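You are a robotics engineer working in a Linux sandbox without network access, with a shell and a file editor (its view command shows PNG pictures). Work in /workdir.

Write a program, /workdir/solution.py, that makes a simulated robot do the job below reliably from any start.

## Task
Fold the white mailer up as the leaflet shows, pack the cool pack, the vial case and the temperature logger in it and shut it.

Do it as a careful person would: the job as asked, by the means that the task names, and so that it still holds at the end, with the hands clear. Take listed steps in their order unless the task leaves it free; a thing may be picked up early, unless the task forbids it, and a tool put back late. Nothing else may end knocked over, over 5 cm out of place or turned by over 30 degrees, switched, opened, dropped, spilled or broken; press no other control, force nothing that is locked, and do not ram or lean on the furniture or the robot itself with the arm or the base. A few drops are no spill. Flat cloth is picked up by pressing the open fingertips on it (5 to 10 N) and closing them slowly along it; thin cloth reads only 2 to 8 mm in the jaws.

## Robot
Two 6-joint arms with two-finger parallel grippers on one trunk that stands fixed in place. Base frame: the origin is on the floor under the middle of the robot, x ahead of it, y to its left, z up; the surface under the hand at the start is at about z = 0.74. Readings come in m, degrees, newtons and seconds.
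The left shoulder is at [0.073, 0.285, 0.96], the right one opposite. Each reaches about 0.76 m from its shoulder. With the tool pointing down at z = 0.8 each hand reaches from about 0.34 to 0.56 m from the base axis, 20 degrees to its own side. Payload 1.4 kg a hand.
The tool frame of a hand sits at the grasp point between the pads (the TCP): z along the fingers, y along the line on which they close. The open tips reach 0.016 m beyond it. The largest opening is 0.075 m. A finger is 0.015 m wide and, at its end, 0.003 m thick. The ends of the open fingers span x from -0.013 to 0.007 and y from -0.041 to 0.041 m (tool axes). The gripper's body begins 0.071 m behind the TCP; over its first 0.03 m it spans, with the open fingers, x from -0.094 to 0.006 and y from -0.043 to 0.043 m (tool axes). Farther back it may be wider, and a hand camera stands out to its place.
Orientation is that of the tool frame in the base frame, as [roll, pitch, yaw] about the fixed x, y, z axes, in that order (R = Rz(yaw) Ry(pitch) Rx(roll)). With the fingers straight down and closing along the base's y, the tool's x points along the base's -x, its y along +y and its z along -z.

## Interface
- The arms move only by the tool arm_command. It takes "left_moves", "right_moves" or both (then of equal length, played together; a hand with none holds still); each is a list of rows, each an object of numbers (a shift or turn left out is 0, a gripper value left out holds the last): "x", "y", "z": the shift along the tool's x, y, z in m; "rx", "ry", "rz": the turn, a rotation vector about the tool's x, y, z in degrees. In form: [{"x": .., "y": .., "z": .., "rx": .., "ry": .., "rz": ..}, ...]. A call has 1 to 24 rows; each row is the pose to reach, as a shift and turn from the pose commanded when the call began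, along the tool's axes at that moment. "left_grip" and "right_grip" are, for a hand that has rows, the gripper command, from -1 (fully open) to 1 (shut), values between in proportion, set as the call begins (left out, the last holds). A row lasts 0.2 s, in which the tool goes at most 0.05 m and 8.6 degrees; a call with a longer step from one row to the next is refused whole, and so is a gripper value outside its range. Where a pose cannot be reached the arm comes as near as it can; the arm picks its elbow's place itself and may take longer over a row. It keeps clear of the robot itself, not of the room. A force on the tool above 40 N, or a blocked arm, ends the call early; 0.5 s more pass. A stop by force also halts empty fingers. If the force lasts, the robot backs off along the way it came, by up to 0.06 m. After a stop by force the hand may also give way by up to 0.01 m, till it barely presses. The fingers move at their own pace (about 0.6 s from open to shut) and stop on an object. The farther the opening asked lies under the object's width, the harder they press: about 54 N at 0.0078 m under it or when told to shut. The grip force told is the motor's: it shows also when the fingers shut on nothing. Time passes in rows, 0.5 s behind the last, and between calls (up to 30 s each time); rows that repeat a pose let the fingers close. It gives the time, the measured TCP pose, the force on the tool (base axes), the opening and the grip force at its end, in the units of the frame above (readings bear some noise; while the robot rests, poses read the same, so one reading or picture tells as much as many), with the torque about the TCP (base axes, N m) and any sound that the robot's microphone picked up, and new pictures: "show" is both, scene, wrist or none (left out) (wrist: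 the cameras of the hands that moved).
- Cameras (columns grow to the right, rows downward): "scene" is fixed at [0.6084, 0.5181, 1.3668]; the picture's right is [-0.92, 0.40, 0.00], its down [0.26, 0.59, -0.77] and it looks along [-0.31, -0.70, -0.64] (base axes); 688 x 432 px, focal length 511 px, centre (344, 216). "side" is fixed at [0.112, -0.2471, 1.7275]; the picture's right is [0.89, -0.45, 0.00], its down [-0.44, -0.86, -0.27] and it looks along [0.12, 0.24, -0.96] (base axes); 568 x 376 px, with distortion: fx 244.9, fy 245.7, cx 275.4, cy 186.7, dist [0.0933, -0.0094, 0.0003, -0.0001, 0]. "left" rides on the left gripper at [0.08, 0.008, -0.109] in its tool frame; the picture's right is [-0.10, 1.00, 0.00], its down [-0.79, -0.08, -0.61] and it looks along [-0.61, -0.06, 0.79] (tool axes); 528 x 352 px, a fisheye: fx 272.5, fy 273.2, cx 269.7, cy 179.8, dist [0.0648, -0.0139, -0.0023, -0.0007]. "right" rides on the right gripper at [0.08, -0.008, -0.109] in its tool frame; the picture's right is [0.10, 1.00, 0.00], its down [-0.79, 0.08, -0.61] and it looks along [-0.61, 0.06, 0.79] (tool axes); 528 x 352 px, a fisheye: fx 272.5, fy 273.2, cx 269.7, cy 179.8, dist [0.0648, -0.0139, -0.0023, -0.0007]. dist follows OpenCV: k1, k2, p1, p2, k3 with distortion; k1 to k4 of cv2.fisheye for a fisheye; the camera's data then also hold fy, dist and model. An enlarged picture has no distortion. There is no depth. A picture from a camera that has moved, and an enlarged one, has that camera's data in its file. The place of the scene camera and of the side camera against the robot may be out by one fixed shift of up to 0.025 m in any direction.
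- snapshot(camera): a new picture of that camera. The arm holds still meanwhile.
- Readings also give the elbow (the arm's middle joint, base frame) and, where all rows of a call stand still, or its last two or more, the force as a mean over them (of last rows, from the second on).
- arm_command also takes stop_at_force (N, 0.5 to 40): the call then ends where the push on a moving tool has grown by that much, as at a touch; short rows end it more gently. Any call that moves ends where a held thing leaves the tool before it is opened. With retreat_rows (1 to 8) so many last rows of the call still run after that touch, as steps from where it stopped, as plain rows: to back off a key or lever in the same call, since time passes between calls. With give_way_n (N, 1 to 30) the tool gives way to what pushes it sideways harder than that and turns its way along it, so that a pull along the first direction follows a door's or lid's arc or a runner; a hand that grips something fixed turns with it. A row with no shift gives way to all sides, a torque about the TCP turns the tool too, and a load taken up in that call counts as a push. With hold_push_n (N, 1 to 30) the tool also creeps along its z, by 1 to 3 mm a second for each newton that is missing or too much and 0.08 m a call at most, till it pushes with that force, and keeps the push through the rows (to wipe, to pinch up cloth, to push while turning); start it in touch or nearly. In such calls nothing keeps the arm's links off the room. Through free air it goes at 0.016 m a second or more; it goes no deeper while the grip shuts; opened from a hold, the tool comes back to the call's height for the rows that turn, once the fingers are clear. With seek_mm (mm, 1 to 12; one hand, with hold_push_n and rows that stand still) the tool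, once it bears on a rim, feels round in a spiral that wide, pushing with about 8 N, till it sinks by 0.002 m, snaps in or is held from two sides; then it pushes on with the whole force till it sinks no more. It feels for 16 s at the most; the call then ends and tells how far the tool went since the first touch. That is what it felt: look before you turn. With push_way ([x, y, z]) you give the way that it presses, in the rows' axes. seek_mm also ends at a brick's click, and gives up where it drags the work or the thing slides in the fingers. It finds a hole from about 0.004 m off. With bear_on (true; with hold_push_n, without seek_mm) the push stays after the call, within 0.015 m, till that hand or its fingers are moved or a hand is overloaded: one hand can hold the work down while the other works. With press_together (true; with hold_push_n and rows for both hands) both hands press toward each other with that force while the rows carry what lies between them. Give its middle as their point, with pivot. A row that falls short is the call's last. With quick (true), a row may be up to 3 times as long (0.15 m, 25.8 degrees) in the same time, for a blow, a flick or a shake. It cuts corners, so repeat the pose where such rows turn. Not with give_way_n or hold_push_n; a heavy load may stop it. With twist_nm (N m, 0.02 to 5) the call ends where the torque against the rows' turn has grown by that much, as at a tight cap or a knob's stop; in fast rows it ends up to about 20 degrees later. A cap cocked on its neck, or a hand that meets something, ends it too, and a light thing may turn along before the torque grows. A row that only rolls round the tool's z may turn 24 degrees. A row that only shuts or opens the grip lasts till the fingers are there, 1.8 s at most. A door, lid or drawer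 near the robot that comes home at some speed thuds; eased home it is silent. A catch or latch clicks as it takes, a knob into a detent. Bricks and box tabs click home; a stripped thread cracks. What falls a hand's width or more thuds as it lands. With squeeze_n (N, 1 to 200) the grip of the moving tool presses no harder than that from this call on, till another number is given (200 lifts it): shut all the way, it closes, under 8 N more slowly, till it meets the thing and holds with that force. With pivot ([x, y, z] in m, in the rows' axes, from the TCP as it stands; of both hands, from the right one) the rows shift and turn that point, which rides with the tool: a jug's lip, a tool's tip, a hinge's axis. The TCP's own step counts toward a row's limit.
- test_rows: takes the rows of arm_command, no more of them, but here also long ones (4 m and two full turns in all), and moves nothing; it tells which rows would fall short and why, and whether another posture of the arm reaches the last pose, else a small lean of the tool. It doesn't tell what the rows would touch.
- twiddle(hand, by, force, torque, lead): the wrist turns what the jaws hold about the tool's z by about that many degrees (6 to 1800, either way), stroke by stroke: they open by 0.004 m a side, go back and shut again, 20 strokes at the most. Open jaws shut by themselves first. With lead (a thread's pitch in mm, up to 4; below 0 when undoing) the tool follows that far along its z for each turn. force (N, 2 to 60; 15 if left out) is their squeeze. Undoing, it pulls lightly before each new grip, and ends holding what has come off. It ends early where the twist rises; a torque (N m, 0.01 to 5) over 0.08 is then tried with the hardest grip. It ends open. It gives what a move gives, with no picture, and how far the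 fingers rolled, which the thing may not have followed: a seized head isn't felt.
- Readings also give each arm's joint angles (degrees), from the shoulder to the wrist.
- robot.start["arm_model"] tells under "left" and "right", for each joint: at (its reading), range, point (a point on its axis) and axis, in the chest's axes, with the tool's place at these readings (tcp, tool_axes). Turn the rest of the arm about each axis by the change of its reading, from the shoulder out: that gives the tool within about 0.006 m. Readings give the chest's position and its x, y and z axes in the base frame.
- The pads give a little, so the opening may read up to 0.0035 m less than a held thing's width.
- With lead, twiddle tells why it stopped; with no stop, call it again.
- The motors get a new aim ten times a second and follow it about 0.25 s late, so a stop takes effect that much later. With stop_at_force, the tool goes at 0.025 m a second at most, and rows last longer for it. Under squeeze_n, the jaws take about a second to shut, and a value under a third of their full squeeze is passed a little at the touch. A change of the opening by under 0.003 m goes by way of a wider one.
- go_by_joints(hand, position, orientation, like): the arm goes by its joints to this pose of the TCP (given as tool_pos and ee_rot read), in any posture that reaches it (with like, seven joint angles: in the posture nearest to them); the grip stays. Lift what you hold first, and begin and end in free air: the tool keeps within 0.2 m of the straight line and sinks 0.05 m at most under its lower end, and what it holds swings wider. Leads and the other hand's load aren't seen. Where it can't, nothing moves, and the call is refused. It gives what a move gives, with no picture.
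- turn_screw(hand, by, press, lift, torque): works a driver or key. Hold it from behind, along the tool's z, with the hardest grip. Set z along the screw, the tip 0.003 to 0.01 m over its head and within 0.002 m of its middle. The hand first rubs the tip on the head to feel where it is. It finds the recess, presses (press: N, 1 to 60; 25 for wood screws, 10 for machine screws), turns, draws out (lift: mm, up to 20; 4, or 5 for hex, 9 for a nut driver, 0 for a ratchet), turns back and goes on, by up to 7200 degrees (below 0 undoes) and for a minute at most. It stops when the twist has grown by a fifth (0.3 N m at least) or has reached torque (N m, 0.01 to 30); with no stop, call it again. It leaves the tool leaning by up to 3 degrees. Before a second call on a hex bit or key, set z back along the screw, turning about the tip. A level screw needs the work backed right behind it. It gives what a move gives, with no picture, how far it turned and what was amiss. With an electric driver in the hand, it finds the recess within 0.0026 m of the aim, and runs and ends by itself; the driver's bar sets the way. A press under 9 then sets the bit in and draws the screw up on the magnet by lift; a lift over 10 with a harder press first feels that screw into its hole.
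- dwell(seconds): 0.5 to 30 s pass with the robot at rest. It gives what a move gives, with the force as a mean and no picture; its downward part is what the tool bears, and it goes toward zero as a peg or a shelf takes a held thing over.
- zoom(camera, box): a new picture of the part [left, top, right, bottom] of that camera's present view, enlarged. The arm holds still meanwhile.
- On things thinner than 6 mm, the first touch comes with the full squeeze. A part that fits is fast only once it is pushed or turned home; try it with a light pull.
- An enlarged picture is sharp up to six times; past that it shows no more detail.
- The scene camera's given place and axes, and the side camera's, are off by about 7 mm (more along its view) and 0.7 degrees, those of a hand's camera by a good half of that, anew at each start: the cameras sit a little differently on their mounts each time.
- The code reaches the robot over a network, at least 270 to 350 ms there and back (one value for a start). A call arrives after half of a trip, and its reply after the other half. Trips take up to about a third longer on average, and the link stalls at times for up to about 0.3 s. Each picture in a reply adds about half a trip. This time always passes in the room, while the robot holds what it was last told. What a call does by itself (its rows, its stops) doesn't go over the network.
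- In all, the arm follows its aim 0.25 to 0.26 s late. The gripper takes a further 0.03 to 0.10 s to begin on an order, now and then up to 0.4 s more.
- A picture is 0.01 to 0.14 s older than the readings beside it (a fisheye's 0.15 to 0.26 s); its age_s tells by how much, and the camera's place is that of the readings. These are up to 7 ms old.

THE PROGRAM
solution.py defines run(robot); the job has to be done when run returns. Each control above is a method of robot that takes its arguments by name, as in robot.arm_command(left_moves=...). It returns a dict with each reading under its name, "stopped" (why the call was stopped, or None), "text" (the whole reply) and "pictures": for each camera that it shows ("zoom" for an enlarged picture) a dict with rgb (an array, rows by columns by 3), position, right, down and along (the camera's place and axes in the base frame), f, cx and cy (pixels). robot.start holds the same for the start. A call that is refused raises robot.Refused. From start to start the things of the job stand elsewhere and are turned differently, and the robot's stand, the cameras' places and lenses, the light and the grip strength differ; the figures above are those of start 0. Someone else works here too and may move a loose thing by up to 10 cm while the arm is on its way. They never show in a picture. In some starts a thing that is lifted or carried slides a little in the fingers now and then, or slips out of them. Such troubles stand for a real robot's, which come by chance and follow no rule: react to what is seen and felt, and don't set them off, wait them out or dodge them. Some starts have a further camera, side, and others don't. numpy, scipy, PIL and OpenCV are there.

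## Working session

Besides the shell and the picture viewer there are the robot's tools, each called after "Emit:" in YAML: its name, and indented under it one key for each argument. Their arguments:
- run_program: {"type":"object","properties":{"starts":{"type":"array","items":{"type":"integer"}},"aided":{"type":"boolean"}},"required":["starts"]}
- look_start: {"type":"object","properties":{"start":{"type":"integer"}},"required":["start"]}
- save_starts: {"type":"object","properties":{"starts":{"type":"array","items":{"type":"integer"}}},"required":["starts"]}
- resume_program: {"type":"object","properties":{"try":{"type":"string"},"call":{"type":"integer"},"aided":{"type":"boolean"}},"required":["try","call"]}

Start 0 reads:
t: 0.0
left_tool_pos: [0.2739, -0.0082, 0.9524]
left_ee_rot: [-179.8, 0.3, 179.8]
left_wrist_force: [0.0, 0.1, -1.0]
left_ft_torque: [0.0, 0.03, 0.02]
left_gripper_width: 0.0746
left_gripper_force: 0.1
left_joint angles: [50.1, 29.0, 0.0, 74.4, 76.3, 90.1, 50.0]
left_elbow: [0.1563, 0.1884, 1.1913]
right_tool_pos: [0.323, -0.4134, 0.9752]
right_ee_rot: [-179.9, -0.2, 179.8]
right_wrist_force: [-0.2, -0.5, -0.3]
right_ft_torque: [0.01, -0.01, 0.03]
right_gripper_width: 0.0751
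right_gripper_force: 0.1
right_joint angles: [-20.2, 12.2, 0.0, 92.2, 75.7, 90.1, -20.0]
right_elbow: [0.1334, -0.3245, 1.2171]
chest position: [0.0001, -0.0001, 0.96]
chest axes: [[1.0, -0.0004, 0.0], [0.0004, 1.0, 0.0], [0.0, 0.0, 1.0]]
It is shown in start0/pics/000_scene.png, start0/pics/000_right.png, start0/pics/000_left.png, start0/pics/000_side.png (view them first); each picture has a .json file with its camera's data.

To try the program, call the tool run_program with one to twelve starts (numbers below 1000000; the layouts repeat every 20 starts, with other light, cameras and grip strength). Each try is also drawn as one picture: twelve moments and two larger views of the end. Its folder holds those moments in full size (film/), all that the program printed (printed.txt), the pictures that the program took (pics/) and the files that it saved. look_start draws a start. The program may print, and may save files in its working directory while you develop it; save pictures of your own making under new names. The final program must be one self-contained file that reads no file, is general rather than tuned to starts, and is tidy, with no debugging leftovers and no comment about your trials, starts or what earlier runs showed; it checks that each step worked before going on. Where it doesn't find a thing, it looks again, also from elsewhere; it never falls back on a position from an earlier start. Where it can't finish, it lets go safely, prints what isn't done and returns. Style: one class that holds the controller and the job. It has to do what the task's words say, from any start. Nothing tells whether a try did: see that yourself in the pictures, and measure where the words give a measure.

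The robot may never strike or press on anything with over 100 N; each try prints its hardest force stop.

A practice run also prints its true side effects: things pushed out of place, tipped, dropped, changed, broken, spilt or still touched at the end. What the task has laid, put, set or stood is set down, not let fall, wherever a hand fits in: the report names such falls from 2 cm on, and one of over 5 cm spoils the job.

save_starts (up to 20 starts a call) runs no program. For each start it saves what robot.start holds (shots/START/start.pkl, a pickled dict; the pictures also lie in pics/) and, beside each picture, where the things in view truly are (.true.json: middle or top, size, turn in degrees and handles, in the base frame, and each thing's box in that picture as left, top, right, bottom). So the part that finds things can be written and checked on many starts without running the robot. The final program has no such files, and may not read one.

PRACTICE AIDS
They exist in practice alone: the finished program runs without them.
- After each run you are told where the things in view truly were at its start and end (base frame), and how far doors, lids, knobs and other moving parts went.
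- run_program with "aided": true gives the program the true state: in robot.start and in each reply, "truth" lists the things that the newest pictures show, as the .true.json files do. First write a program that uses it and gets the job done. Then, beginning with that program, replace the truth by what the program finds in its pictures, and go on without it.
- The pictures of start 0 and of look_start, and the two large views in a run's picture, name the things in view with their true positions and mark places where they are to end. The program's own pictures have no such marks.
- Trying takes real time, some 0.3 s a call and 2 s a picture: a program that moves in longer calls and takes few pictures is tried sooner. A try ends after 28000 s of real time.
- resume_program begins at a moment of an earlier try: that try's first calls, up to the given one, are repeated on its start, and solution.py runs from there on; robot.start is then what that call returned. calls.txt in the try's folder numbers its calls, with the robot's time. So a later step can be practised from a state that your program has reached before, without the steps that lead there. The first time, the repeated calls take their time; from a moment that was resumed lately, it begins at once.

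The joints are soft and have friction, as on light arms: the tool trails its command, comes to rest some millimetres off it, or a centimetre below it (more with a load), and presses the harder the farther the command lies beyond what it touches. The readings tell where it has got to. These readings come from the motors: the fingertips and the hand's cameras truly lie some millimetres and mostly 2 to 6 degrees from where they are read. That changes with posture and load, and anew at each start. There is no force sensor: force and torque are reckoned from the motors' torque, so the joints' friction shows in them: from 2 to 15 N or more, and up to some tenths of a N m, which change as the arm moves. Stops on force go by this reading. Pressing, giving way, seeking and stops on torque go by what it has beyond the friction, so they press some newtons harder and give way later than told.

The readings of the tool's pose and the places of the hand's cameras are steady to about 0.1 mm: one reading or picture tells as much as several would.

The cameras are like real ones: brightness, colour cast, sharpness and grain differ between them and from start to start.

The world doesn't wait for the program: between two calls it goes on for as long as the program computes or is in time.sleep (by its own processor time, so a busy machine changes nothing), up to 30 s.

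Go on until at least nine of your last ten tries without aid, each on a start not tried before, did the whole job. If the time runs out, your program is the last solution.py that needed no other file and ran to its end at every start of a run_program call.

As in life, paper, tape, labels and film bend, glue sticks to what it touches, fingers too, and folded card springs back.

```bash
cd /workdir; ls -laR . | head -50; cat start0/pics/*.json; nproc; free -g; python3 -c "import cv2, scipy, numpy; print(cv2.__version__, scipy.__version__, numpy.__version__)"
```

```text
.:
total 16
drwxr-xr-x  4 agent agent 4096 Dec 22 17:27 .
drwxr-xr-x 22 root  root  4096 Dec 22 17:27 ..
drwxr-xr-x  2 agent agent 4096 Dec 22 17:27 pics
drwxr-xr-x  3 agent agent 4096 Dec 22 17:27 start0

./pics:
total 8
drwxr-xr-x 2 agent agent 4096 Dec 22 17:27 .
drwxr-xr-x 4 agent agent 4096 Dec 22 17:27 ..

./start0:
total 12
drwxr-xr-x 3 agent agent 4096 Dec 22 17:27 .
drwxr-xr-x 4 agent agent 4096 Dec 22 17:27 ..
drwxr-xr-x 2 agent agent 4096 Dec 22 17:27 pics

./start0/pics:
total 1200
drwxr-xr-x 2 agent agent   4096 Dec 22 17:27 .
drwxr-xr-x 3 agent agent   4096 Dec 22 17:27 ..
-rw-r--r-- 1 agent agent    274 Jan  1  1970 000_left.json
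-rw-r--r-- 1 agent agent 249867 Jan  1  1970 000_left.png
-rw-r--r-- 1 agent agent    278 Jan  1  1970 000_right.json
-rw-r--r-- 1 agent agent 244650 Jan  1  1970 000_right.png
-rw-r--r-- 1 agent agent    198 Jan  1  1970 000_scene.json
-rw-r--r-- 1 agent agent 393181 Jan  1  1970 000_scene.png
-rw-r--r-- 1 agent agent    276 Jan  1  1970 000_side.json
-rw-r--r-- 1 agent agent 310063 Jan  1  1970 000_side.png
{"position": [0.1922, 0.0, 1.0618], "right": [0.1018, 0.9948, -0.0025], "down": [0.7832, -0.0786, 0.6167], "along": [0.6133, -0.0647, -0.7871], "f": 272.5, "cx": 269.7, "cy": 179.8, "fy": 273.2, "dist": [0.0648, -0.0139, -0.0023, -0.0007], "model": "fisheye", "age_s": 0.22}{"position": [0.2422, -0.4209, 1.0845], "right": [-0.0932, 0.9956, -0.0007], "down": [0.7896, 0.0744, 0.6091], "along": [0.6065, 0.0563, -0.7931], "f": 272.5, "cx": 269.7, "cy": 179.8, "fy": 273.2, "dist": [0.0648, -0.0139, -0.0023, -0.0007], "model": "fisheye", "age_s": 0.238}{"position": [0.6084, 0.5181, 1.3668], "right": [-0.9154, 0.4025, 0.0], "down": [0.2585, 0.5878, -0.7666], "along": [-0.3086, -0.7017, -0.6421], "f": 511.4, "cx": 344.0, "cy": 216.0, "age_s": 0.087}{"position": [0.112, -0.2471, 1.7275], "right": [0.8907, -0.4545, 0.0], "down": [-0.4379, -0.8581, -0.2683], "along": [0.1219, 0.239, -0.9633], "f": 244.9, "cx": 275.4, "cy": 186.7, "fy": 245.7, "dist": [0.0933, -0.0094, 0.0003, -0.0001, 0], "model": "radial", "age_s": 0.092}2
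               total        used        free      shared  buff/cache   available
Mem:               3           0           3           0           0           3
Swap:              0           0           0
4.12.0 1.16.1 2.3.5
```

View /workdir/start0/pics/000_scene.png

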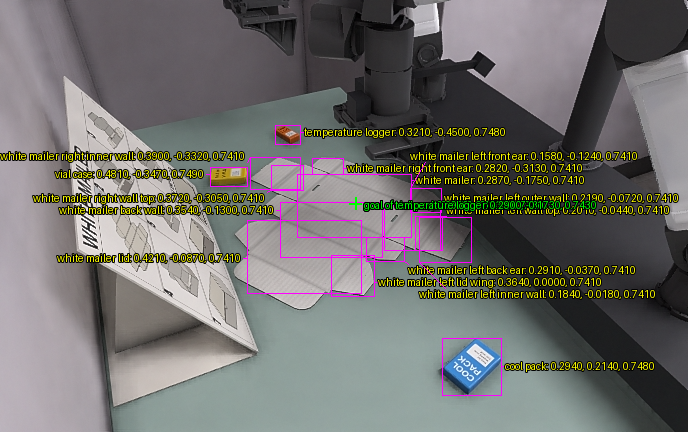

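View /workdir/start0/pics/000_right.png

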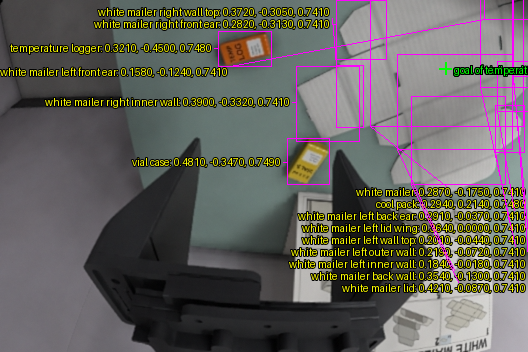

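View /workdir/start0/pics/000_left.png

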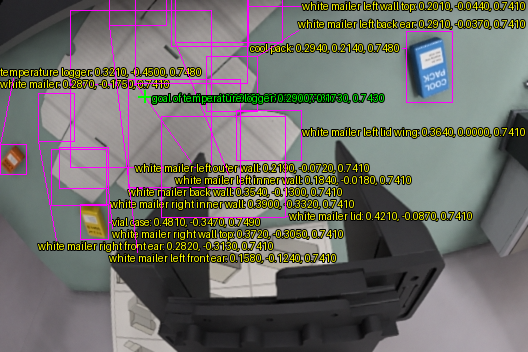

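View /workdir/start0/pics/000_side.png

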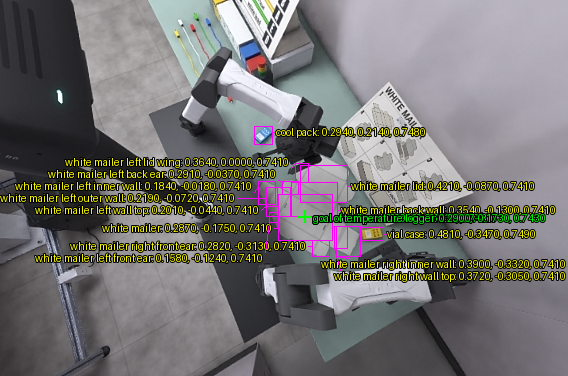

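Emit:
save_starts:
  starts: [0,1,2,3,4,5,6,7,8,9,10,11,12,13,14,15,16,17,18,19]

```text
shots/0: start.pkl, pics/000_scene.true.json, pics/000_right.true.json, pics/000_left.true.json, pics/000_side.true.json
shots/1: start.pkl, pics/000_scene.true.json, pics/000_right.true.json, pics/000_left.true.json, pics/000_side.true.json
shots/2: start.pkl, pics/000_scene.true.json, pics/000_right.true.json, pics/000_left.true.json, pics/000_side.true.json
shots/3: start.pkl, pics/000_scene.true.json, pics/000_right.true.json, pics/000_left.true.json, pics/000_side.true.json
shots/4: start.pkl, pics/000_scene.true.json, pics/000_right.true.json, pics/000_left.true.json, pics/000_side.true.json
shots/5: start.pkl, pics/000_scene.true.json, pics/000_right.true.json, pics/000_left.true.json, pics/000_side.true.json
shots/6: start.pkl, pics/000_scene.true.json, pics/000_right.true.json, pics/000_left.true.json, pics/000_side.true.json
shots/7: start.pkl, pics/000_scene.true.json, pics/000_right.true.json, pics/000_left.true.json, pics/000_side.true.json
shots/8: start.pkl, pics/000_scene.true.json, pics/000_right.true.json, pics/000_left.true.json, pics/000_side.true.json
shots/9: start.pkl, pics/000_scene.true.json, pics/000_right.true.json, pics/000_left.true.json, pics/000_side.true.json
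shots/10: start.pkl, pics/000_scene.true.json, pics/000_right.true.json, pics/000_left.true.json, pics/000_side.true.json
shots/11: start.pkl, pics/000_scene.true.json, pics/000_right.true.json, pics/000_left.true.json, pics/000_side.true.json
shots/12: start.pkl, pics/000_scene.true.json, pics/000_right.true.json, pics/000_left.true.json, pics/000_side.true.json
shots/13: start.pkl, pics/000_scene.true.json, pics/000_right.true.json, pics/000_left.true.json, pics/000_side.true.json
shots/14: start.pkl, pics/000_scene.true.json, pics/000_right.true.json, pics/000_left.true.json, pics/000_side.true.json
shots/15: start.pkl, pics/000_scene.true.json, pics/000_right.true.json, pics/000_left.true.json, pics/000_side.true.json
shots/16: start.pkl, pics/000_scene.true.json, pics/000_right.true.json, pics/000_left.true.json, pics/000_side.true.json
shots/17: start.pkl, pics/000_scene.true.json, pics/000_right.true.json, pics/000_left.true.json, pics/000_side.true.json
shots/18: start.pkl, pics/000_scene.true.json, pics/000_right.true.json, pics/000_left.true.json, pics/000_side.true.json
shots/19: start.pkl, pics/000_scene.true.json, pics/000_right.true.json, pics/000_left.true.json, pics/000_side.true.json
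```

```bash
cd /workdir; ls -R shots/0; cat shots/0/pics/000_scene.true.json; echo; python3 -c "
import pickle
d=pickle.load(open('shots/0/start.pkl','rb'))
for k,v in d.items():
    if k=='pictures':
        for c,p in v.items(): print(c,{a:(b if a!='rgb' else b.shape) for a,b in p.items()})
    else: print(k,v)
"; pip list 2>/dev/null
```

```text
shots/0:
pics
start.pkl

shots/0/pics:
000_left.json
000_left.png
000_left.true.json
000_right.json
000_right.png
000_right.true.json
000_scene.json
000_scene.png
000_scene.true.json
000_side.json
000_side.png
000_side.true.json
{"time_s": 0.0, "things": [{"name": "white mailer", "centre": [0.287, -0.175, 0.741], "size": [0.186, 0.103, 0.003], "yaw": -57.0, "tilt": 0, "foot_top_z": [0.74, 0.743], "box": [297, 174, 411, 237]}, {"name": "cool pack", "centre": [0.294, 0.214, 0.748], "size": [0.044, 0.072, 0.017], "yaw": -73.0, "tilt": 0, "foot_top_z": [0.74, 0.757], "box": [442, 338, 501, 395]}, {"name": "white mailer inside", "top": [0.29, -0.173, 0.743], "size": [0.142, 0.076], "yaw": -57.0}, {"name": "vial case", "centre": [0.481, -0.347, 0.749], "size": [0.036, 0.07, 0.018], "yaw": -109.0, "tilt": 0, "foot_top_z": [0.74, 0.758], "box": [210, 167, 247, 186]}, {"name": "temperature logger", "centre": [0.321, -0.45, 0.748], "size": [0.028, 0.058, 0.016], "yaw": -161.0, "tilt": 0, "foot_top_z": [0.74, 0.756], "box": [275, 125, 300, 144]}, {"name": "white mailer left back ear", "centre": [0.291, -0.037, 0.741], "handles": [[0.279, -0.025, 0.741]], "moves": "turns", "axis": [0.84, 0.55, 0.0], "pivot": [0.306, -0.055, 0.741], "now": 0.0, "shut_open": [90.0, 0.0], "box": [366, 237, 404, 261]}, {"name": "white mailer left lid wing", "centre": [0.364, 0.0, 0.741], "handles": [[0.361, 0.022, 0.741]], "moves": "turns", "axis": [0.84, 0.55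, 0.0], "pivot": [0.374, -0.019, 0.741], "now": 0.0, "shut_open": [90.0, 0.0], "box": [331, 255, 374, 296]}, {"name": "white mailer left wall top", "centre": [0.201, -0.044, 0.741], "moves": "turns", "axis": [0.84, 0.55, 0.0], "pivot": [0.203, -0.047, 0.741], "now": -0.0, "shut_open": [90.0, 0.0], "box": [415, 216, 442, 250]}, {"name": "white mailer left outer wall", "centre": [0.219, -0.072, 0.741], "moves": "turns", "axis": [0.84, 0.55, 0.0], "pivot": [0.235, -0.097, 0.741], "now": -0.0, "shut_open": [90.0, 0.0], "box": [384, 205, 440, 250]}, {"name": "white mailer left inner wall", "centre": [0.184, -0.018, 0.741], "handles": [[0.172, 0.0, 0.741]], "moves": "turns", "axis": [0.84, 0.55, 0.0], "pivot": [0.199, -0.042, 0.741], "now": -0.0, "shut_open": [90.0, 0.0], "box": [419, 217, 471, 262]}, {"name": "white mailer back wall", "centre": [0.354, -0.13, 0.741], "moves": "turns", "axis": [0.55, -0.84, 0.0], "pivot": [0.33, -0.147, 0.741], "now": -0.0, "shut_open": [90.0, 0.0], "box": [280, 202, 382, 257]}, {"name": "white mailer right inner wall", "centre": [0.39, -0.332, 0.741], "handles": [[0.401, -0.35, 0.741]], "moves": "turns", "axis": [-0.84, -0.55, 0.0], "pivot": [0.374, -0.308, 0.741], "now": -0.0, "shut_open": [90.0, 0.0], "box": [250, 157, 300, 189]}, {"name": "white mailer right front ear", "centre": [0.282, -0.313, 0.741], "handles": [[0.294, -0.325, 0.741]], "moves": "turns", "axis": [-0.84, -0.55, 0.0], "pivot": [0.267, -0.295, 0.741], "now": -0.0, "shut_open": [90.0, 0.0], "box": [312, 158, 343, 174]}, {"name": "white mailer right wall top", "centre": [0.372, -0.305, 0.741], "moves": "turns", "axis": [-0.84, -0.55, 0.0], "pivot": [0.37, -0.302, 0.741], "now": -0.0, "shut_open": [90.0, 0.0], "box": [271, 165, 303, 190]}, {"name": "white mailer lid", "centre":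 [0.421, -0.087, 0.741], "moves": "turns", "axis": [0.55, -0.84, 0.0], "pivot": [0.379, -0.114, 0.741], "now": -0.0, "shut_open": [90.0, 0.0], "box": [247, 220, 361, 293]}, {"name": "white mailer left front ear", "centre": [0.158, -0.124, 0.741], "handles": [[0.152, -0.108, 0.741]], "moves": "turns", "axis": [0.84, 0.55, 0.0], "pivot": [0.169, -0.144, 0.741], "now": -0.0, "shut_open": [90.0, 0.0], "box": [410, 188, 441, 212]}]}
stopped None
text t: 0.0
left_tool_pos: [0.2739, -0.0082, 0.9524]
left_ee_rot: [-179.8, 0.3, 179.8]
left_wrist_force: [0.0, 0.1, -1.0]
left_ft_torque: [0.0, 0.03, 0.02]
left_gripper_width: 0.0746
left_gripper_force: 0.1
left_joint angles: [50.1, 29.0, 0.0, 74.4, 76.3, 90.1, 50.0]
left_elbow: [0.1563, 0.1884, 1.1913]
right_tool_pos: [0.323, -0.4134, 0.9752]
right_ee_rot: [-179.9, -0.2, 179.8]
right_wrist_force: [-0.2, -0.5, -0.3]
right_ft_torque: [0.01, -0.01, 0.03]
right_gripper_width: 0.0751
right_gripper_force: 0.1
right_joint angles: [-20.2, 12.2, 0.0, 92.2, 75.7, 90.1, -20.0]
right_elbow: [0.1334, -0.3245, 1.2171]
chest position: [0.0001, -0.0001, 0.96]
chest axes: [[1.0, -0.0004, 0.0], [0.0004, 1.0, 0.0], [0.0, 0.0, 1.0]]
t 0.0
left_tool_pos [0.2739, -0.0082, 0.9524]
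left_ee_rot [-179.8, 0.3, 179.8]
left_wrist_force [0.0, 0.1, -1.0]
left_ft_torque [0.0, 0.03, 0.02]
left_gripper_width 0.0746
left_gripper_force 0.1
left_joint angles [50.1, 29.0, 0.0, 74.4, 76.3, 90.1, 50.0]
left_elbow [0.1563, 0.1884, 1.1913]
right_tool_pos [0.323, -0.4134, 0.9752]
right_ee_rot [-179.9, -0.2, 179.8]
right_wrist_force [-0.2, -0.5, -0.3]
right_ft_torque [0.01, -0.01, 0.03]
right_gripper_width 0.0751
right_gripper_force 0.1
right_joint angles [-20.2, 12.2, 0.0, 92.2, 75.7, 90.1, -20.0]
right_elbow [0.1334, -0.3245, 1.2171]
chest position [0.0001, -0.0001, 0.96]
chest axes [[1.0, -0.0004, 0.0], [0.0004, 1.0, 0.0], [0.0, 0.0, 1.0]]
scene {'position': array([0.6084, 0.5181, 1.3668]), 'right': array([-0.9154,  0.4025,  0.    ]), 'down': array([ 0.2585,  0.5878, -0.7666]), 'along': array([-0.3086, -0.7017, -0.6421]), 'f': 511.4, 'cx': 344.0, 'cy': 216.0, 'age_s': 0.087, 'rgb': (432, 688, 3)}
right {'position': array([ 0.2422, -0.4209,  1.0845]), 'right': array([-9.320e-02,  9.956e-01, -7.000e-04]), 'down': array([0.7896, 0.0744, 0.6091]), 'along': array([ 0.6065,  0.0563, -0.7931]), 'f': 272.5, 'cx': 269.7, 'cy': 179.8, 'fy': 273.2, 'dist': array([ 0.0648, -0.0139, -0.0023, -0.0007]), 'model': 'fisheye', 'age_s': 0.238, 'rgb': (352, 528, 3)}
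left {'position': array([0.1922, 0.    , 1.0618]), 'right': array([ 0.1018,  0.9948, -0.0025]), 'down': array([ 0.7832, -0.0786,  0.6167]), 'along': array([ 0.6133, -0.0647, -0.7871]), 'f': 272.5, 'cx': 269.7, 'cy': 179.8, 'fy': 273.2, 'dist': array([ 0.0648, -0.0139, -0.0023, -0.0007]), 'model': 'fisheye', 'age_s': 0.22, 'rgb': (352, 528, 3)}
side {'position': array([ 0.112 , -0.2471,  1.7275]), 'right': array([ 0.8907, -0.4545,  0.    ]), 'down': array([-0.4379, -0.8581, -0.2683]), 'along': array([ 0.1219,  0.239 , -0.9633]), 'f': 244.9, 'cx': 275.4, 'cy': 186.7, 'fy': 245.7, 'dist': array([ 0.0933, -0.0094,  0.0003, -0.0001,  0.    ]), 'model': 'radial', 'age_s': 0.092, 'rgb': (376, 568, 3)}
arm_model {'left': {'at': [50.15, 28.96, 0.0, 74.36, 76.3, 90.12, 49.97], 'range': [[-148.0, 173.0], [-88.0, 118.0], [0.0, 0.0], [2.0, 175.0], [-88.0, 88.0], [2.0, 178.0], [-118.0, 118.0]], 'point': [[0.06, 0.3, -0.0409], [0.0728, 0.2846, 0.0], [0.0728, 0.2846, 0.0], [0.1547, 0.1865, 0.231], [0.3164, -0.0071, 0.2329], [0.342, -0.0378, 0.1592], [0.3169, -0.0076, 0.1237]], 'axis': [[0.0, 0.0, -1.0], [0.7677, 0.6408, 0.0], [0.0, 0.0, 0.0], [0.7677, 0.6408, 0.0], [0.7677, 0.6408, 0.0], [0.6408, -0.7677, 0.0066], [-0.0059, 0.0037, 1.0]], 'slides': [False, False, False, False, False, False, False], 'tcp': [0.2737, -0.008, -0.0076], 'tool_axes': [[-1.0, 0.003, -0.0059], [0.003, 1.0, -0.0037], [0.0059, -0.0037, -1.0]]}, 'right': {'at': [-20.19, 12.21, 0.0, 92.18, 75.74, 90.13, -20.04], 'range': [[-148.0, 173.0], [-88.0, 118.0], [0.0, 0.0], [2.0, 175.0], [-88.0, 88.0], [2.0, 178.0], [-118.0, 118.0]], 'point': [[0.06, -0.3, -0.0409], [0.0788, -0.3069, 0.0], [0.0788, -0.3069, 0.0], [0.1312, -0.3261, 0.258], [0.3679, -0.4132, 0.2553], [0.4048, -0.4268, 0.1812], [0.3676, -0.4132, 0.146]], 'axis':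 [[0.0, 0.0, 1.0], [0.3451, 0.9386, 0.0], [0.0, 0.0, 0.0], [0.3451, 0.9386, 0.0], [0.3451, 0.9386, 0.0], [-0.9386, 0.3451, 0.0022], [-0.0029, -0.0013, -1.0]], 'slides': [False, False, False, False, False, False, False], 'tcp': [0.3233, -0.4133, 0.0151], 'tool_axes': [[-1.0, 0.0027, 0.0029], [0.0026, 1.0, -0.0014], [-0.0029, -0.0013, -1.0]]}}
```

```bash
cd /workdir; mkdir -p v; python3 -c "
import json,glob,cv2,numpy as np
for i in range(20):
    T={}
    for f in glob.glob(f'shots/{i}/pics/*.true.json'):
        for t in json.load(open(f))['things']: T[t['name']]=t
    print(i,[(n,T[n].get('centre'),T[n].get('size'),T[n].get('yaw')) for n in ['white mailer','cool pack','vial case','temperature logger'] if n in T], T['white mailer inside'])
for cam in ['scene','side']:
  for k in range(0,20,4):
    ims=[cv2.imread(f'shots/{i}/pics/000_{cam}.png') for i in range(k,k+4)]
    ims=[cv2.resize(im,(688,432)) for im in ims]
    cv2.imwrite(f'v/{cam}_{k}.png',np.vstack([np.hstack(ims[:2]),np.hstack(ims[2:])]))
"; python3 -m pip list 2>/dev/null; python3 -V; which gcc g++ cc
```

```text
0 [('white mailer', [0.287, -0.175, 0.741], [0.186, 0.103, 0.003], -57.0), ('cool pack', [0.294, 0.214, 0.748], [0.044, 0.072, 0.017], -73.0), ('vial case', [0.481, -0.347, 0.749], [0.036, 0.07, 0.018], -109.0), ('temperature logger', [0.321, -0.45, 0.748], [0.028, 0.058, 0.016], -161.0)] {'name': 'white mailer inside', 'top': [0.29, -0.173, 0.743], 'size': [0.142, 0.076], 'yaw': -57.0}
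1 [('white mailer', [0.376, -0.155, 0.741], [0.186, 0.103, 0.003], -87.0), ('cool pack', [0.49, 0.167, 0.748], [0.044, 0.072, 0.017], -37.0), ('vial case', [0.527, -0.344, 0.749], [0.036, 0.07, 0.018], 169.0), ('temperature logger', [0.292, -0.343, 0.748], [0.028, 0.058, 0.016], 163.0)] {'name': 'white mailer inside', 'top': [0.38, -0.154, 0.743], 'size': [0.142, 0.076], 'yaw': -87.0}
2 [('white mailer', [0.269, -0.108, 0.741], [0.186, 0.103, 0.003], -65.0), ('cool pack', [0.514, 0.158, 0.748], [0.044, 0.072, 0.017], 38.0), ('vial case', [0.371, -0.366, 0.749], [0.036, 0.07, 0.018], -70.0), ('temperature logger', [0.315, -0.438, 0.748], [0.028, 0.058, 0.016], 92.0)] {'name': 'white mailer inside', 'top': [0.273, -0.107, 0.743], 'size': [0.142, 0.076], 'yaw': -65.0}
3 [('white mailer', [0.283, -0.104, 0.741], [0.186, 0.103, 0.003], -81.0), ('cool pack', [0.506, 0.187, 0.748], [0.044, 0.072, 0.017], 175.0), ('vial case', [0.519, -0.249, 0.749], [0.036, 0.07, 0.018], 106.0), ('temperature logger', [0.483, -0.339, 0.748], [0.028, 0.058, 0.016], 134.0)] {'name': 'white mailer inside', 'top': [0.287, -0.103, 0.743], 'size': [0.142, 0.076], 'yaw': -81.0}
4 [('white mailer', [0.292, 0.051, 0.741], [0.186, 0.103, 0.003], -78.0), ('cool pack', [0.415, 0.298, 0.748], [0.044, 0.072, 0.017], 109.0), ('vial case', [0.453, -0.26, 0.749], [0.036, 0.07, 0.018], -10.0), ('temperature logger', [0.519, -0.137, 0.748], [0.028, 0.058, 0.016], -74.0)] {'name': 'white mailer inside', 'top': [0.296, 0.052, 0.743], 'size': [0.142, 0.076], 'yaw': -78.0}
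5 [('white mailer', [0.264, 0.006, 0.741], [0.186, 0.103, 0.003], -86.0), ('cool pack', [0.531, 0.292, 0.748], [0.044, 0.072, 0.017], -148.0), ('vial case', [0.401, -0.163, 0.749], [0.036, 0.07, 0.018], 44.0), ('temperature logger', [0.294, -0.334, 0.748], [0.028, 0.058, 0.016], -3.0)] {'name': 'white mailer inside', 'top': [0.268, 0.006, 0.743], 'size': [0.142, 0.076], 'yaw': -86.0}
6 [('white mailer', [0.377, 0.053, 0.741], [0.186, 0.103, 0.003], -105.0), ('cool pack', [0.417, 0.419, 0.748], [0.044, 0.072, 0.017], -11.0), ('vial case', [0.556, -0.183, 0.749], [0.036, 0.07, 0.018], -130.0), ('temperature logger', [0.43, -0.269, 0.748], [0.028, 0.058, 0.016], -24.0)] {'name': 'white mailer inside', 'top': [0.381, 0.052, 0.743], 'size': [0.142, 0.076], 'yaw': -105.0}
7 [('white mailer', [0.306, -0.063, 0.741], [0.186, 0.103, 0.003], -103.0), ('cool pack', [0.474, 0.174, 0.748], [0.044, 0.072, 0.017], 70.0), ('vial case', [0.292, -0.341, 0.749], [0.036, 0.07, 0.018], 153.0), ('temperature logger', [0.458, -0.302, 0.748], [0.028, 0.058, 0.016], 48.0)] {'name': 'white mailer inside', 'top': [0.309, -0.064, 0.743], 'size': [0.142, 0.076], 'yaw': -103.0}
8 [('white mailer', [0.47, -0.135, 0.741], [0.186, 0.103, 0.003], -84.0), ('cool pack', [0.577, 0.156, 0.748], [0.044, 0.072, 0.017], -59.0), ('vial case', [0.673, -0.313, 0.749], [0.036, 0.07, 0.018], 69.0), ('temperature logger', [0.668, -0.401, 0.748], [0.028, 0.058, 0.016], -25.0)] {'name': 'white mailer inside', 'top': [0.474, -0.135, 0.743], 'size': [0.142, 0.076], 'yaw': -84.0}
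9 [('white mailer', [0.355, 0.002, 0.741], [0.186, 0.103, 0.003], -94.0), ('cool pack', [0.512, 0.362, 0.748], [0.044, 0.072, 0.017], 169.0), ('vial case', [0.294, -0.297, 0.749], [0.036, 0.07, 0.018], 171.0), ('temperature logger', [0.497, -0.34, 0.748], [0.028, 0.058, 0.016], 153.0)] {'name': 'white mailer inside', 'top': [0.359, 0.002, 0.743], 'size': [0.142, 0.076], 'yaw': -94.0}
10 [('white mailer', [0.374, -0.055, 0.741], [0.186, 0.103, 0.003], -82.0), ('cool pack', [0.53, 0.356, 0.748], [0.044, 0.072, 0.017], 88.0), ('vial case', [0.598, -0.363, 0.749], [0.036, 0.07, 0.018], 16.0), ('temperature logger', [0.552, -0.227, 0.748], [0.028, 0.058, 0.016], -59.0)] {'name': 'white mailer inside', 'top': [0.378, -0.055, 0.743], 'size': [0.142, 0.076], 'yaw': -82.0}
11 [('white mailer', [0.38, -0.052, 0.741], [0.186, 0.103, 0.003], -65.0), ('cool pack', [0.352, 0.28, 0.748], [0.044, 0.072, 0.017], 64.0), ('vial case', [0.624, -0.385, 0.749], [0.036, 0.07, 0.018], -49.0), ('temperature logger', [0.301, -0.242, 0.748], [0.028, 0.058, 0.016], -100.0)] {'name': 'white mailer inside', 'top': [0.383, -0.05, 0.743], 'size': [0.142, 0.076], 'yaw': -65.0}
12 [('white mailer', [0.38, -0.086, 0.741], [0.186, 0.103, 0.003], -80.0), ('cool pack', [0.42, 0.279, 0.748], [0.044, 0.072, 0.017], 13.0), ('vial case', [0.581, -0.432, 0.749], [0.036, 0.07, 0.018], 129.0), ('temperature logger', [0.368, -0.372, 0.748], [0.028, 0.058, 0.016], -21.0)] {'name': 'white mailer inside', 'top': [0.384, -0.085, 0.743], 'size': [0.142, 0.076], 'yaw': -80.0}
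13 [('white mailer', [0.328, 0.032, 0.741], [0.186, 0.103, 0.003], -80.0), ('cool pack', [0.462, 0.309, 0.748], [0.044, 0.072, 0.017], -161.0), ('vial case', [0.34, -0.275, 0.749], [0.036, 0.07, 0.018], -103.0), ('temperature logger', [0.513, -0.237, 0.748], [0.028, 0.058, 0.016], 60.0)] {'name': 'white mailer inside', 'top': [0.332, 0.033, 0.743], 'size': [0.142, 0.076], 'yaw': -80.0}
14 [('white mailer', [0.247, -0.056, 0.741], [0.186, 0.103, 0.003], -89.0), ('cool pack', [0.204, 0.368, 0.748], [0.044, 0.072, 0.017], 169.0), ('vial case', [0.354, -0.277, 0.749], [0.036, 0.07, 0.018], 117.0), ('temperature logger', [0.349, -0.394, 0.748], [0.028, 0.058, 0.016], 57.0)] {'name': 'white mailer inside', 'top': [0.251, -0.056, 0.743], 'size': [0.142, 0.076], 'yaw': -89.0}
15 [('white mailer', [0.471, 0.053, 0.741], [0.186, 0.103, 0.003], -63.0), ('cool pack', [0.456, 0.352, 0.748], [0.044, 0.072, 0.017], 37.0), ('vial case', [0.47, -0.372, 0.749], [0.036, 0.07, 0.018], -80.0), ('temperature logger', [0.498, -0.268, 0.748], [0.028, 0.058, 0.016], 9.0)] {'name': 'white mailer inside', 'top': [0.474, 0.055, 0.743], 'size': [0.142, 0.076], 'yaw': -63.0}
16 [('white mailer', [0.269, 0.066, 0.741], [0.186, 0.103, 0.003], -87.0), ('cool pack', [0.326, 0.403, 0.748], [0.044, 0.072, 0.017], 85.0), ('vial case', [0.41, -0.199, 0.749], [0.036, 0.07, 0.018], -79.0), ('temperature logger', [0.279, -0.329, 0.748], [0.028, 0.058, 0.016], 82.0)] {'name': 'white mailer inside', 'top': [0.273, 0.066, 0.743], 'size': [0.142, 0.076], 'yaw': -87.0}
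17 [('white mailer', [0.369, -0.084, 0.741], [0.186, 0.103, 0.003], -104.0), ('cool pack', [0.503, 0.185, 0.748], [0.044, 0.072, 0.017], -131.0), ('vial case', [0.524, -0.326, 0.749], [0.036, 0.07, 0.018], 161.0), ('temperature logger', [0.396, -0.427, 0.748], [0.028, 0.058, 0.016], 151.0)] {'name': 'white mailer inside', 'top': [0.373, -0.085, 0.743], 'size': [0.142, 0.076], 'yaw': -104.0}
18 [('white mailer', [0.432, -0.085, 0.741], [0.186, 0.103, 0.003], -67.0), ('cool pack', [0.625, 0.25, 0.748], [0.044, 0.072, 0.017], -14.0), ('vial case', [0.618, -0.338, 0.749], [0.036, 0.07, 0.018], -64.0), ('temperature logger', [0.452, -0.386, 0.748], [0.028, 0.058, 0.016], 26.0)] {'name': 'white mailer inside', 'top': [0.436, -0.083, 0.743], 'size': [0.142, 0.076], 'yaw': -67.0}
19 [('white mailer', [0.434, -0.129, 0.741], [0.186, 0.103, 0.003], -77.0), ('cool pack', [0.604, 0.207, 0.748], [0.044, 0.072, 0.017], 71.0), ('vial case', [0.501, -0.429, 0.749], [0.036, 0.07, 0.018], 50.0), ('temperature logger', [0.668, -0.306, 0.748], [0.028, 0.058, 0.016], 111.0)] {'name': 'white mailer inside', 'top': [0.438, -0.128, 0.743], 'size': [0.142, 0.076], 'yaw': -77.0}
Python 3.13.15which: no gcc in (/usr/local/sbin:/usr/local/bin:/usr/sbin:/usr/bin:/sbin:/bin)
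which: no g++ in (/usr/local/sbin:/usr/local/bin:/usr/sbin:/usr/bin:/sbin:/bin)
which: no cc in (/usr/local/sbin:/usr/local/bin:/usr/sbin:/usr/bin:/sbin:/bin)
```

View /workdir/v/scene_0.png

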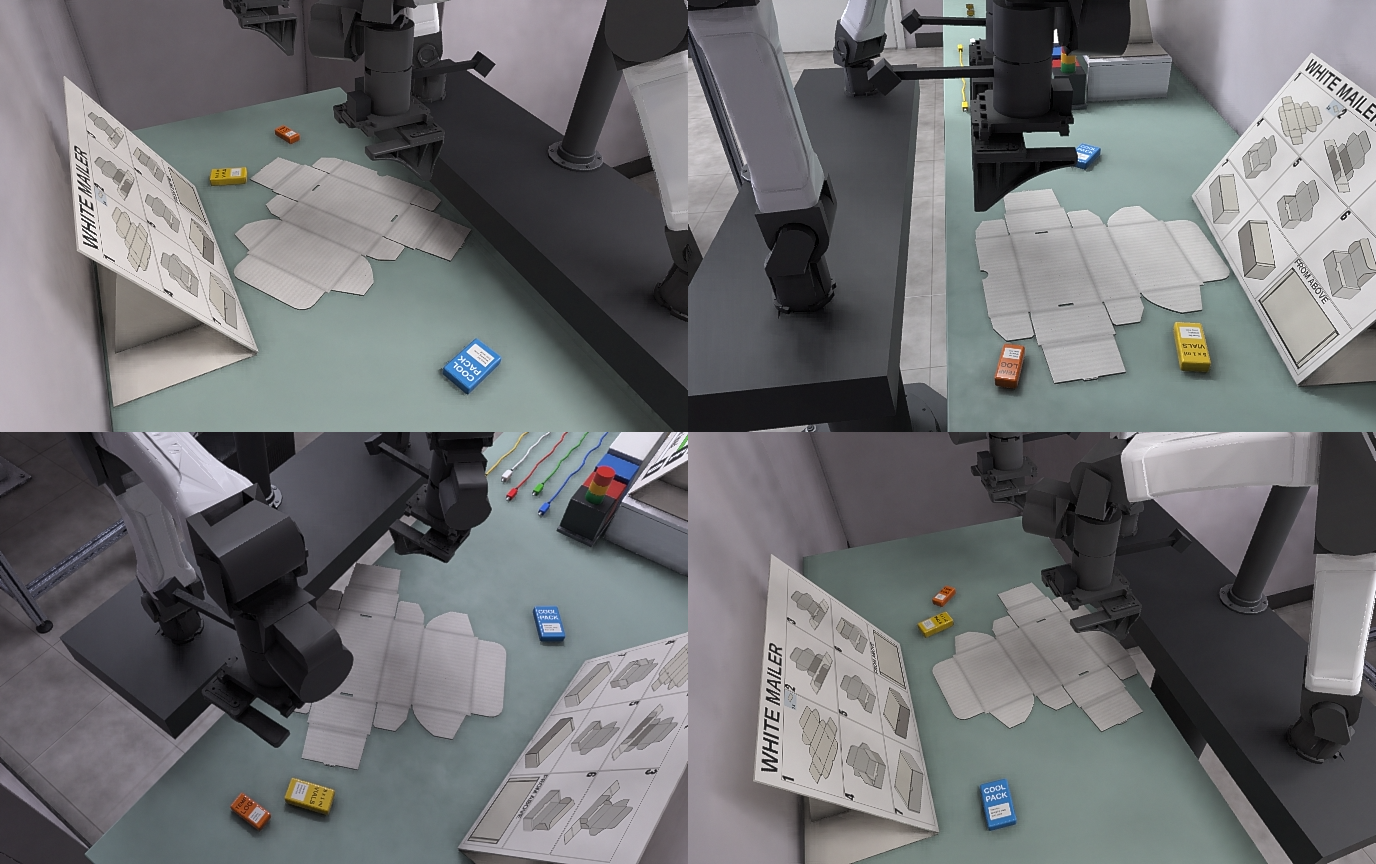

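View /workdir/v/scene_4.png

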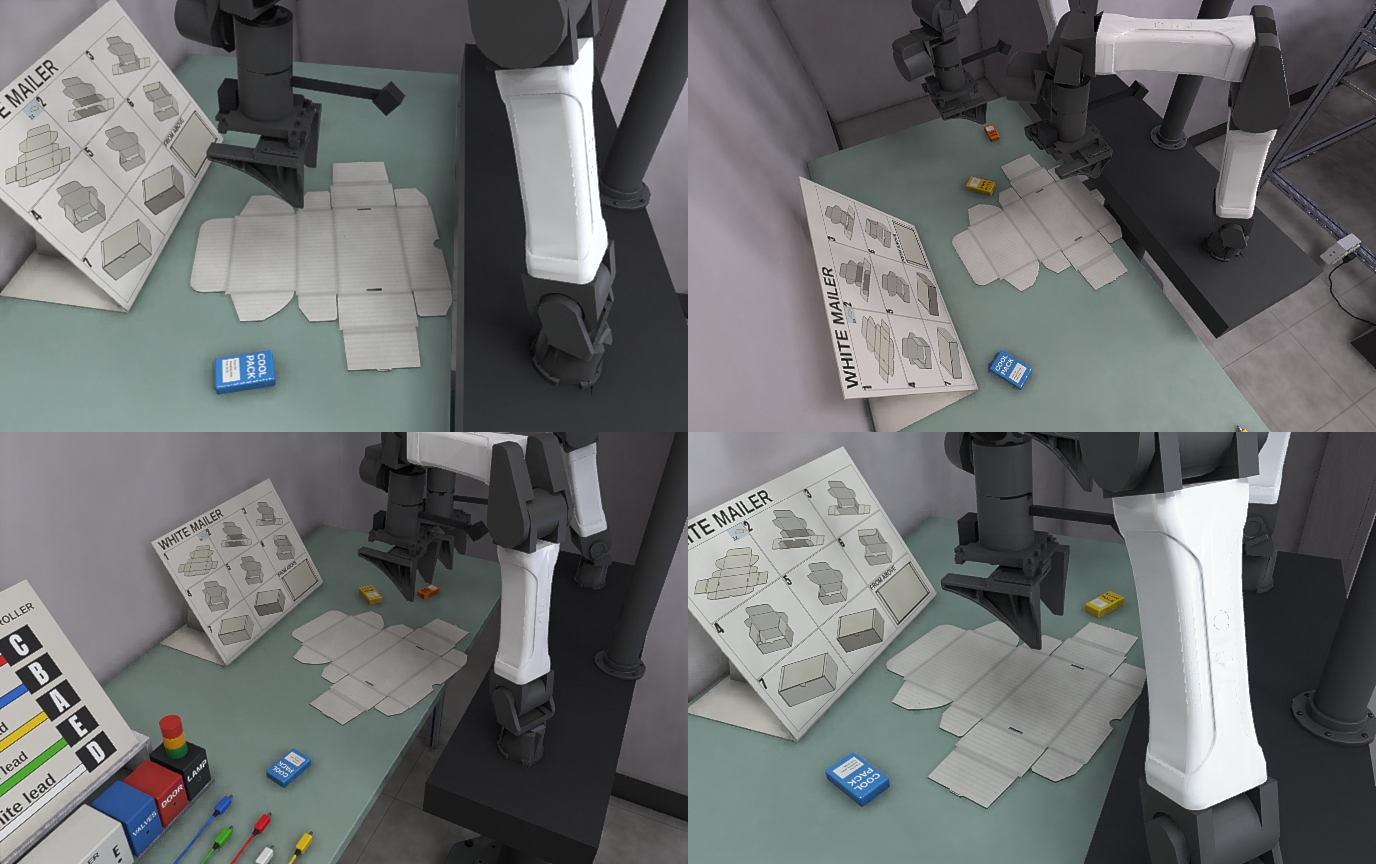

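View /workdir/v/scene_8.png

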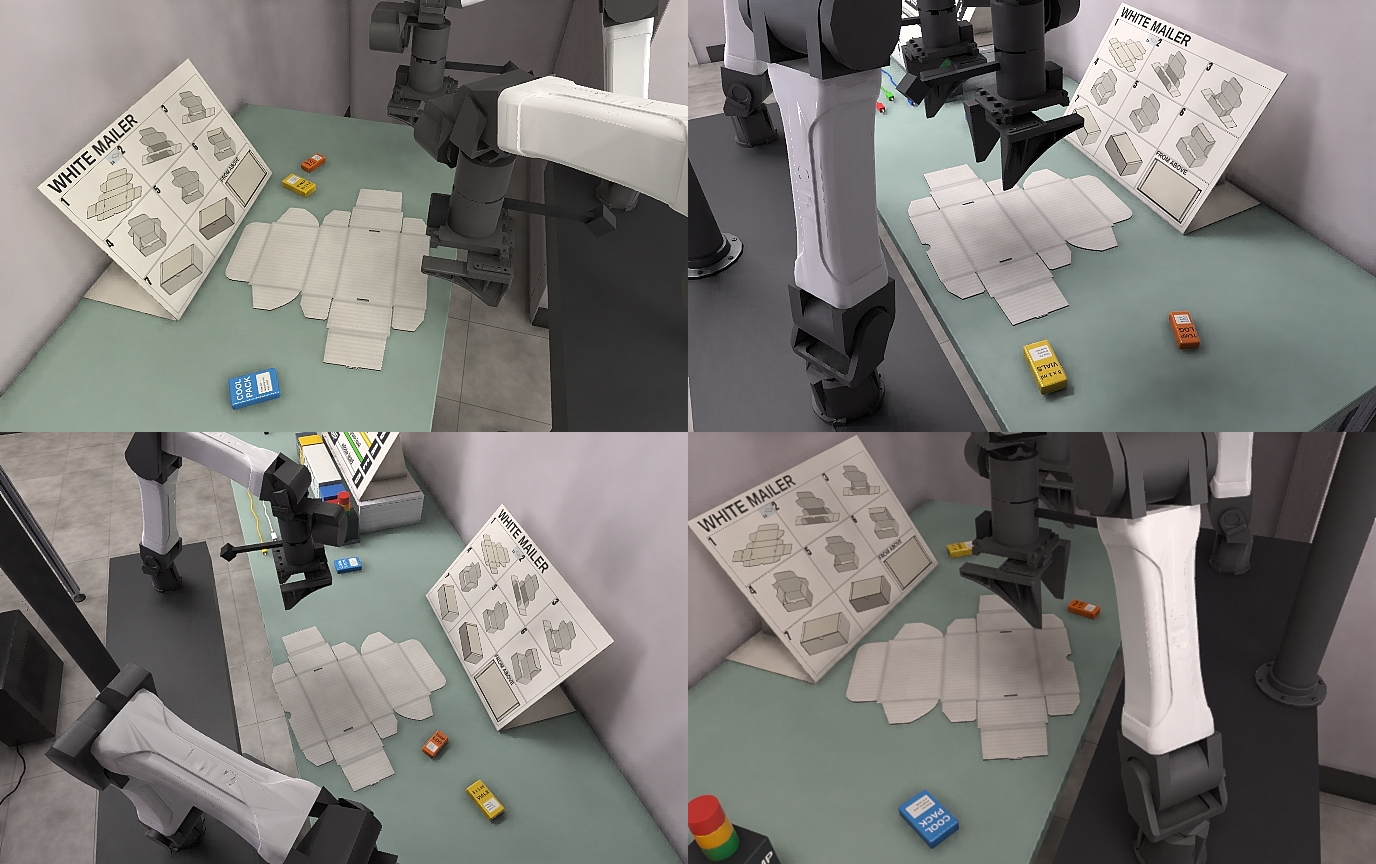

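View /workdir/v/scene_12.png

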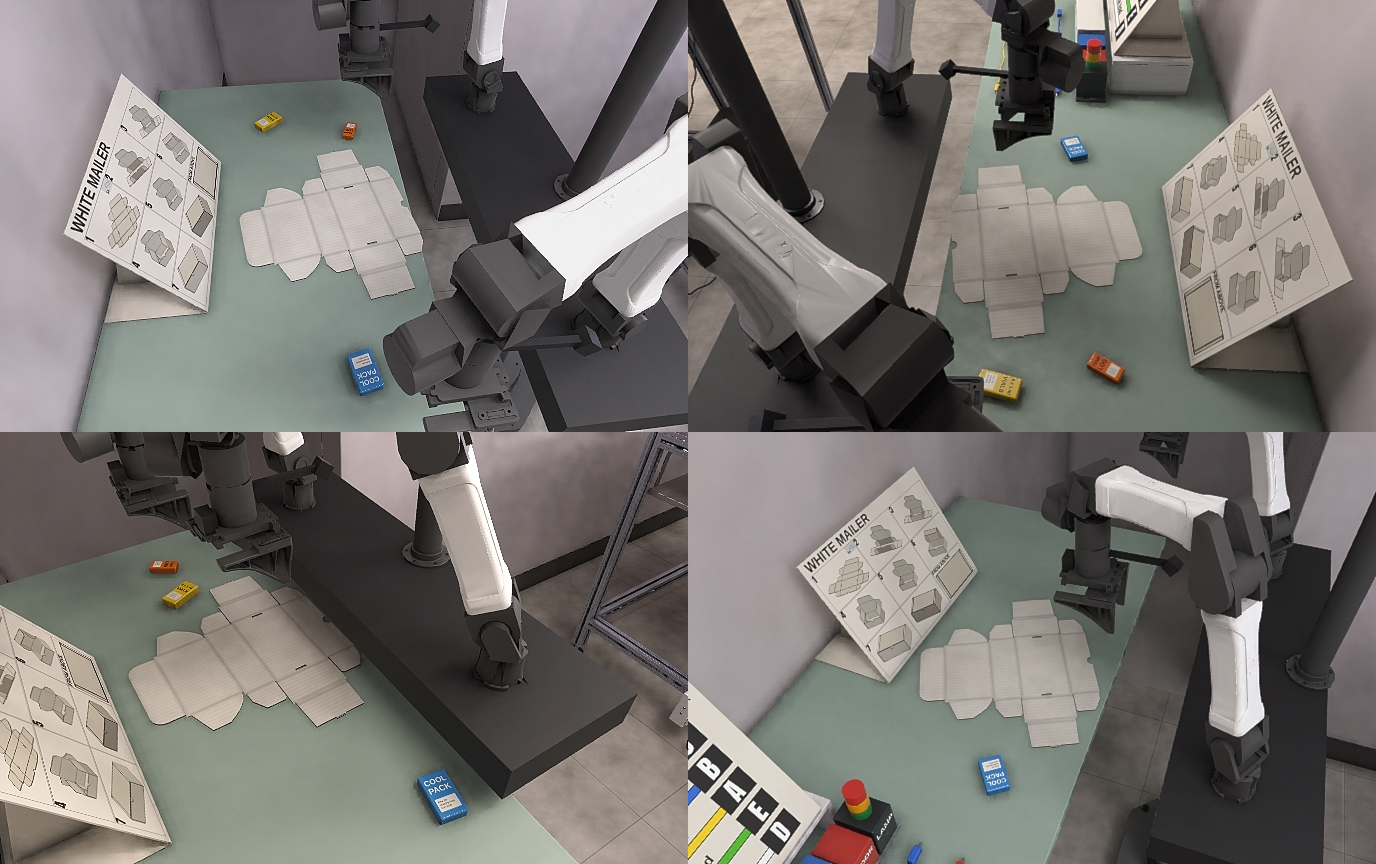

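View /workdir/v/scene_16.png

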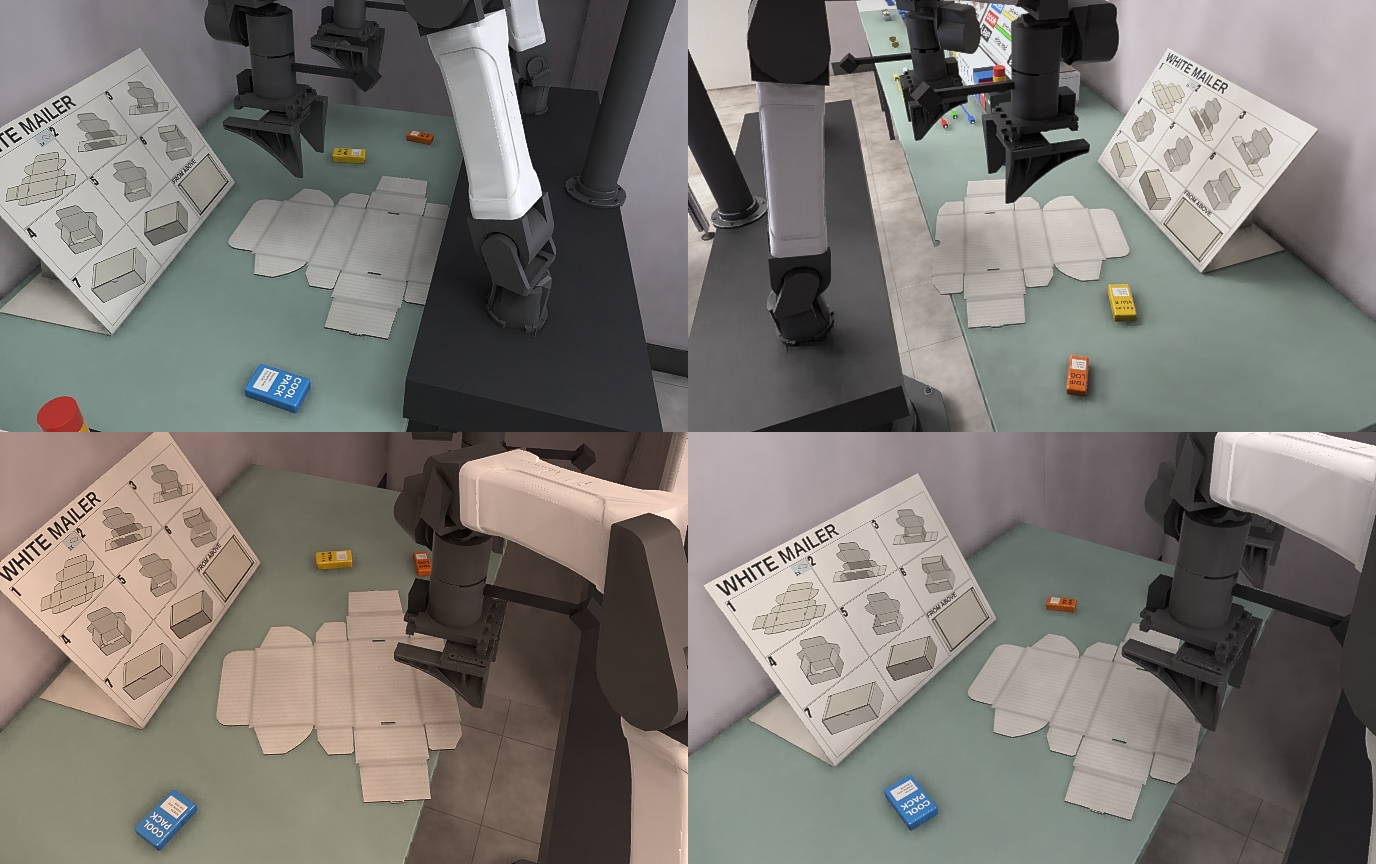

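```bash
cd /workdir; cat > solution.py <<'E'
import numpy as np, cv2
def run(robot):
    def z(cam,box,name):
        r=robot.zoom(camera=cam,box=box)
        p=r['pictures']['zoom']
        print(name,{a:(b if a!='rgb' else b.shape) for a,b in p.items()})
        cv2.imwrite(name+'.png',p['rgb'][:,:,::-1])
    z('scene',[0,40,240,340],'leaf')
    for i,(x,y) in enumerate([(40,175),(100,130),(150,100),(78,230),(130,180),(178,140),(120,275),(168,225),(205,180)]):
        z('scene',[max(0,x-55),y-40,x+55,y+40],'leaf%d'%i)
    z('scene',[220,170,450,345],'blank')
    print(robot.start.keys())
    print(robot.start['truth'])
    print([a for a in dir(robot)])
E
```

```text
(no output)
```

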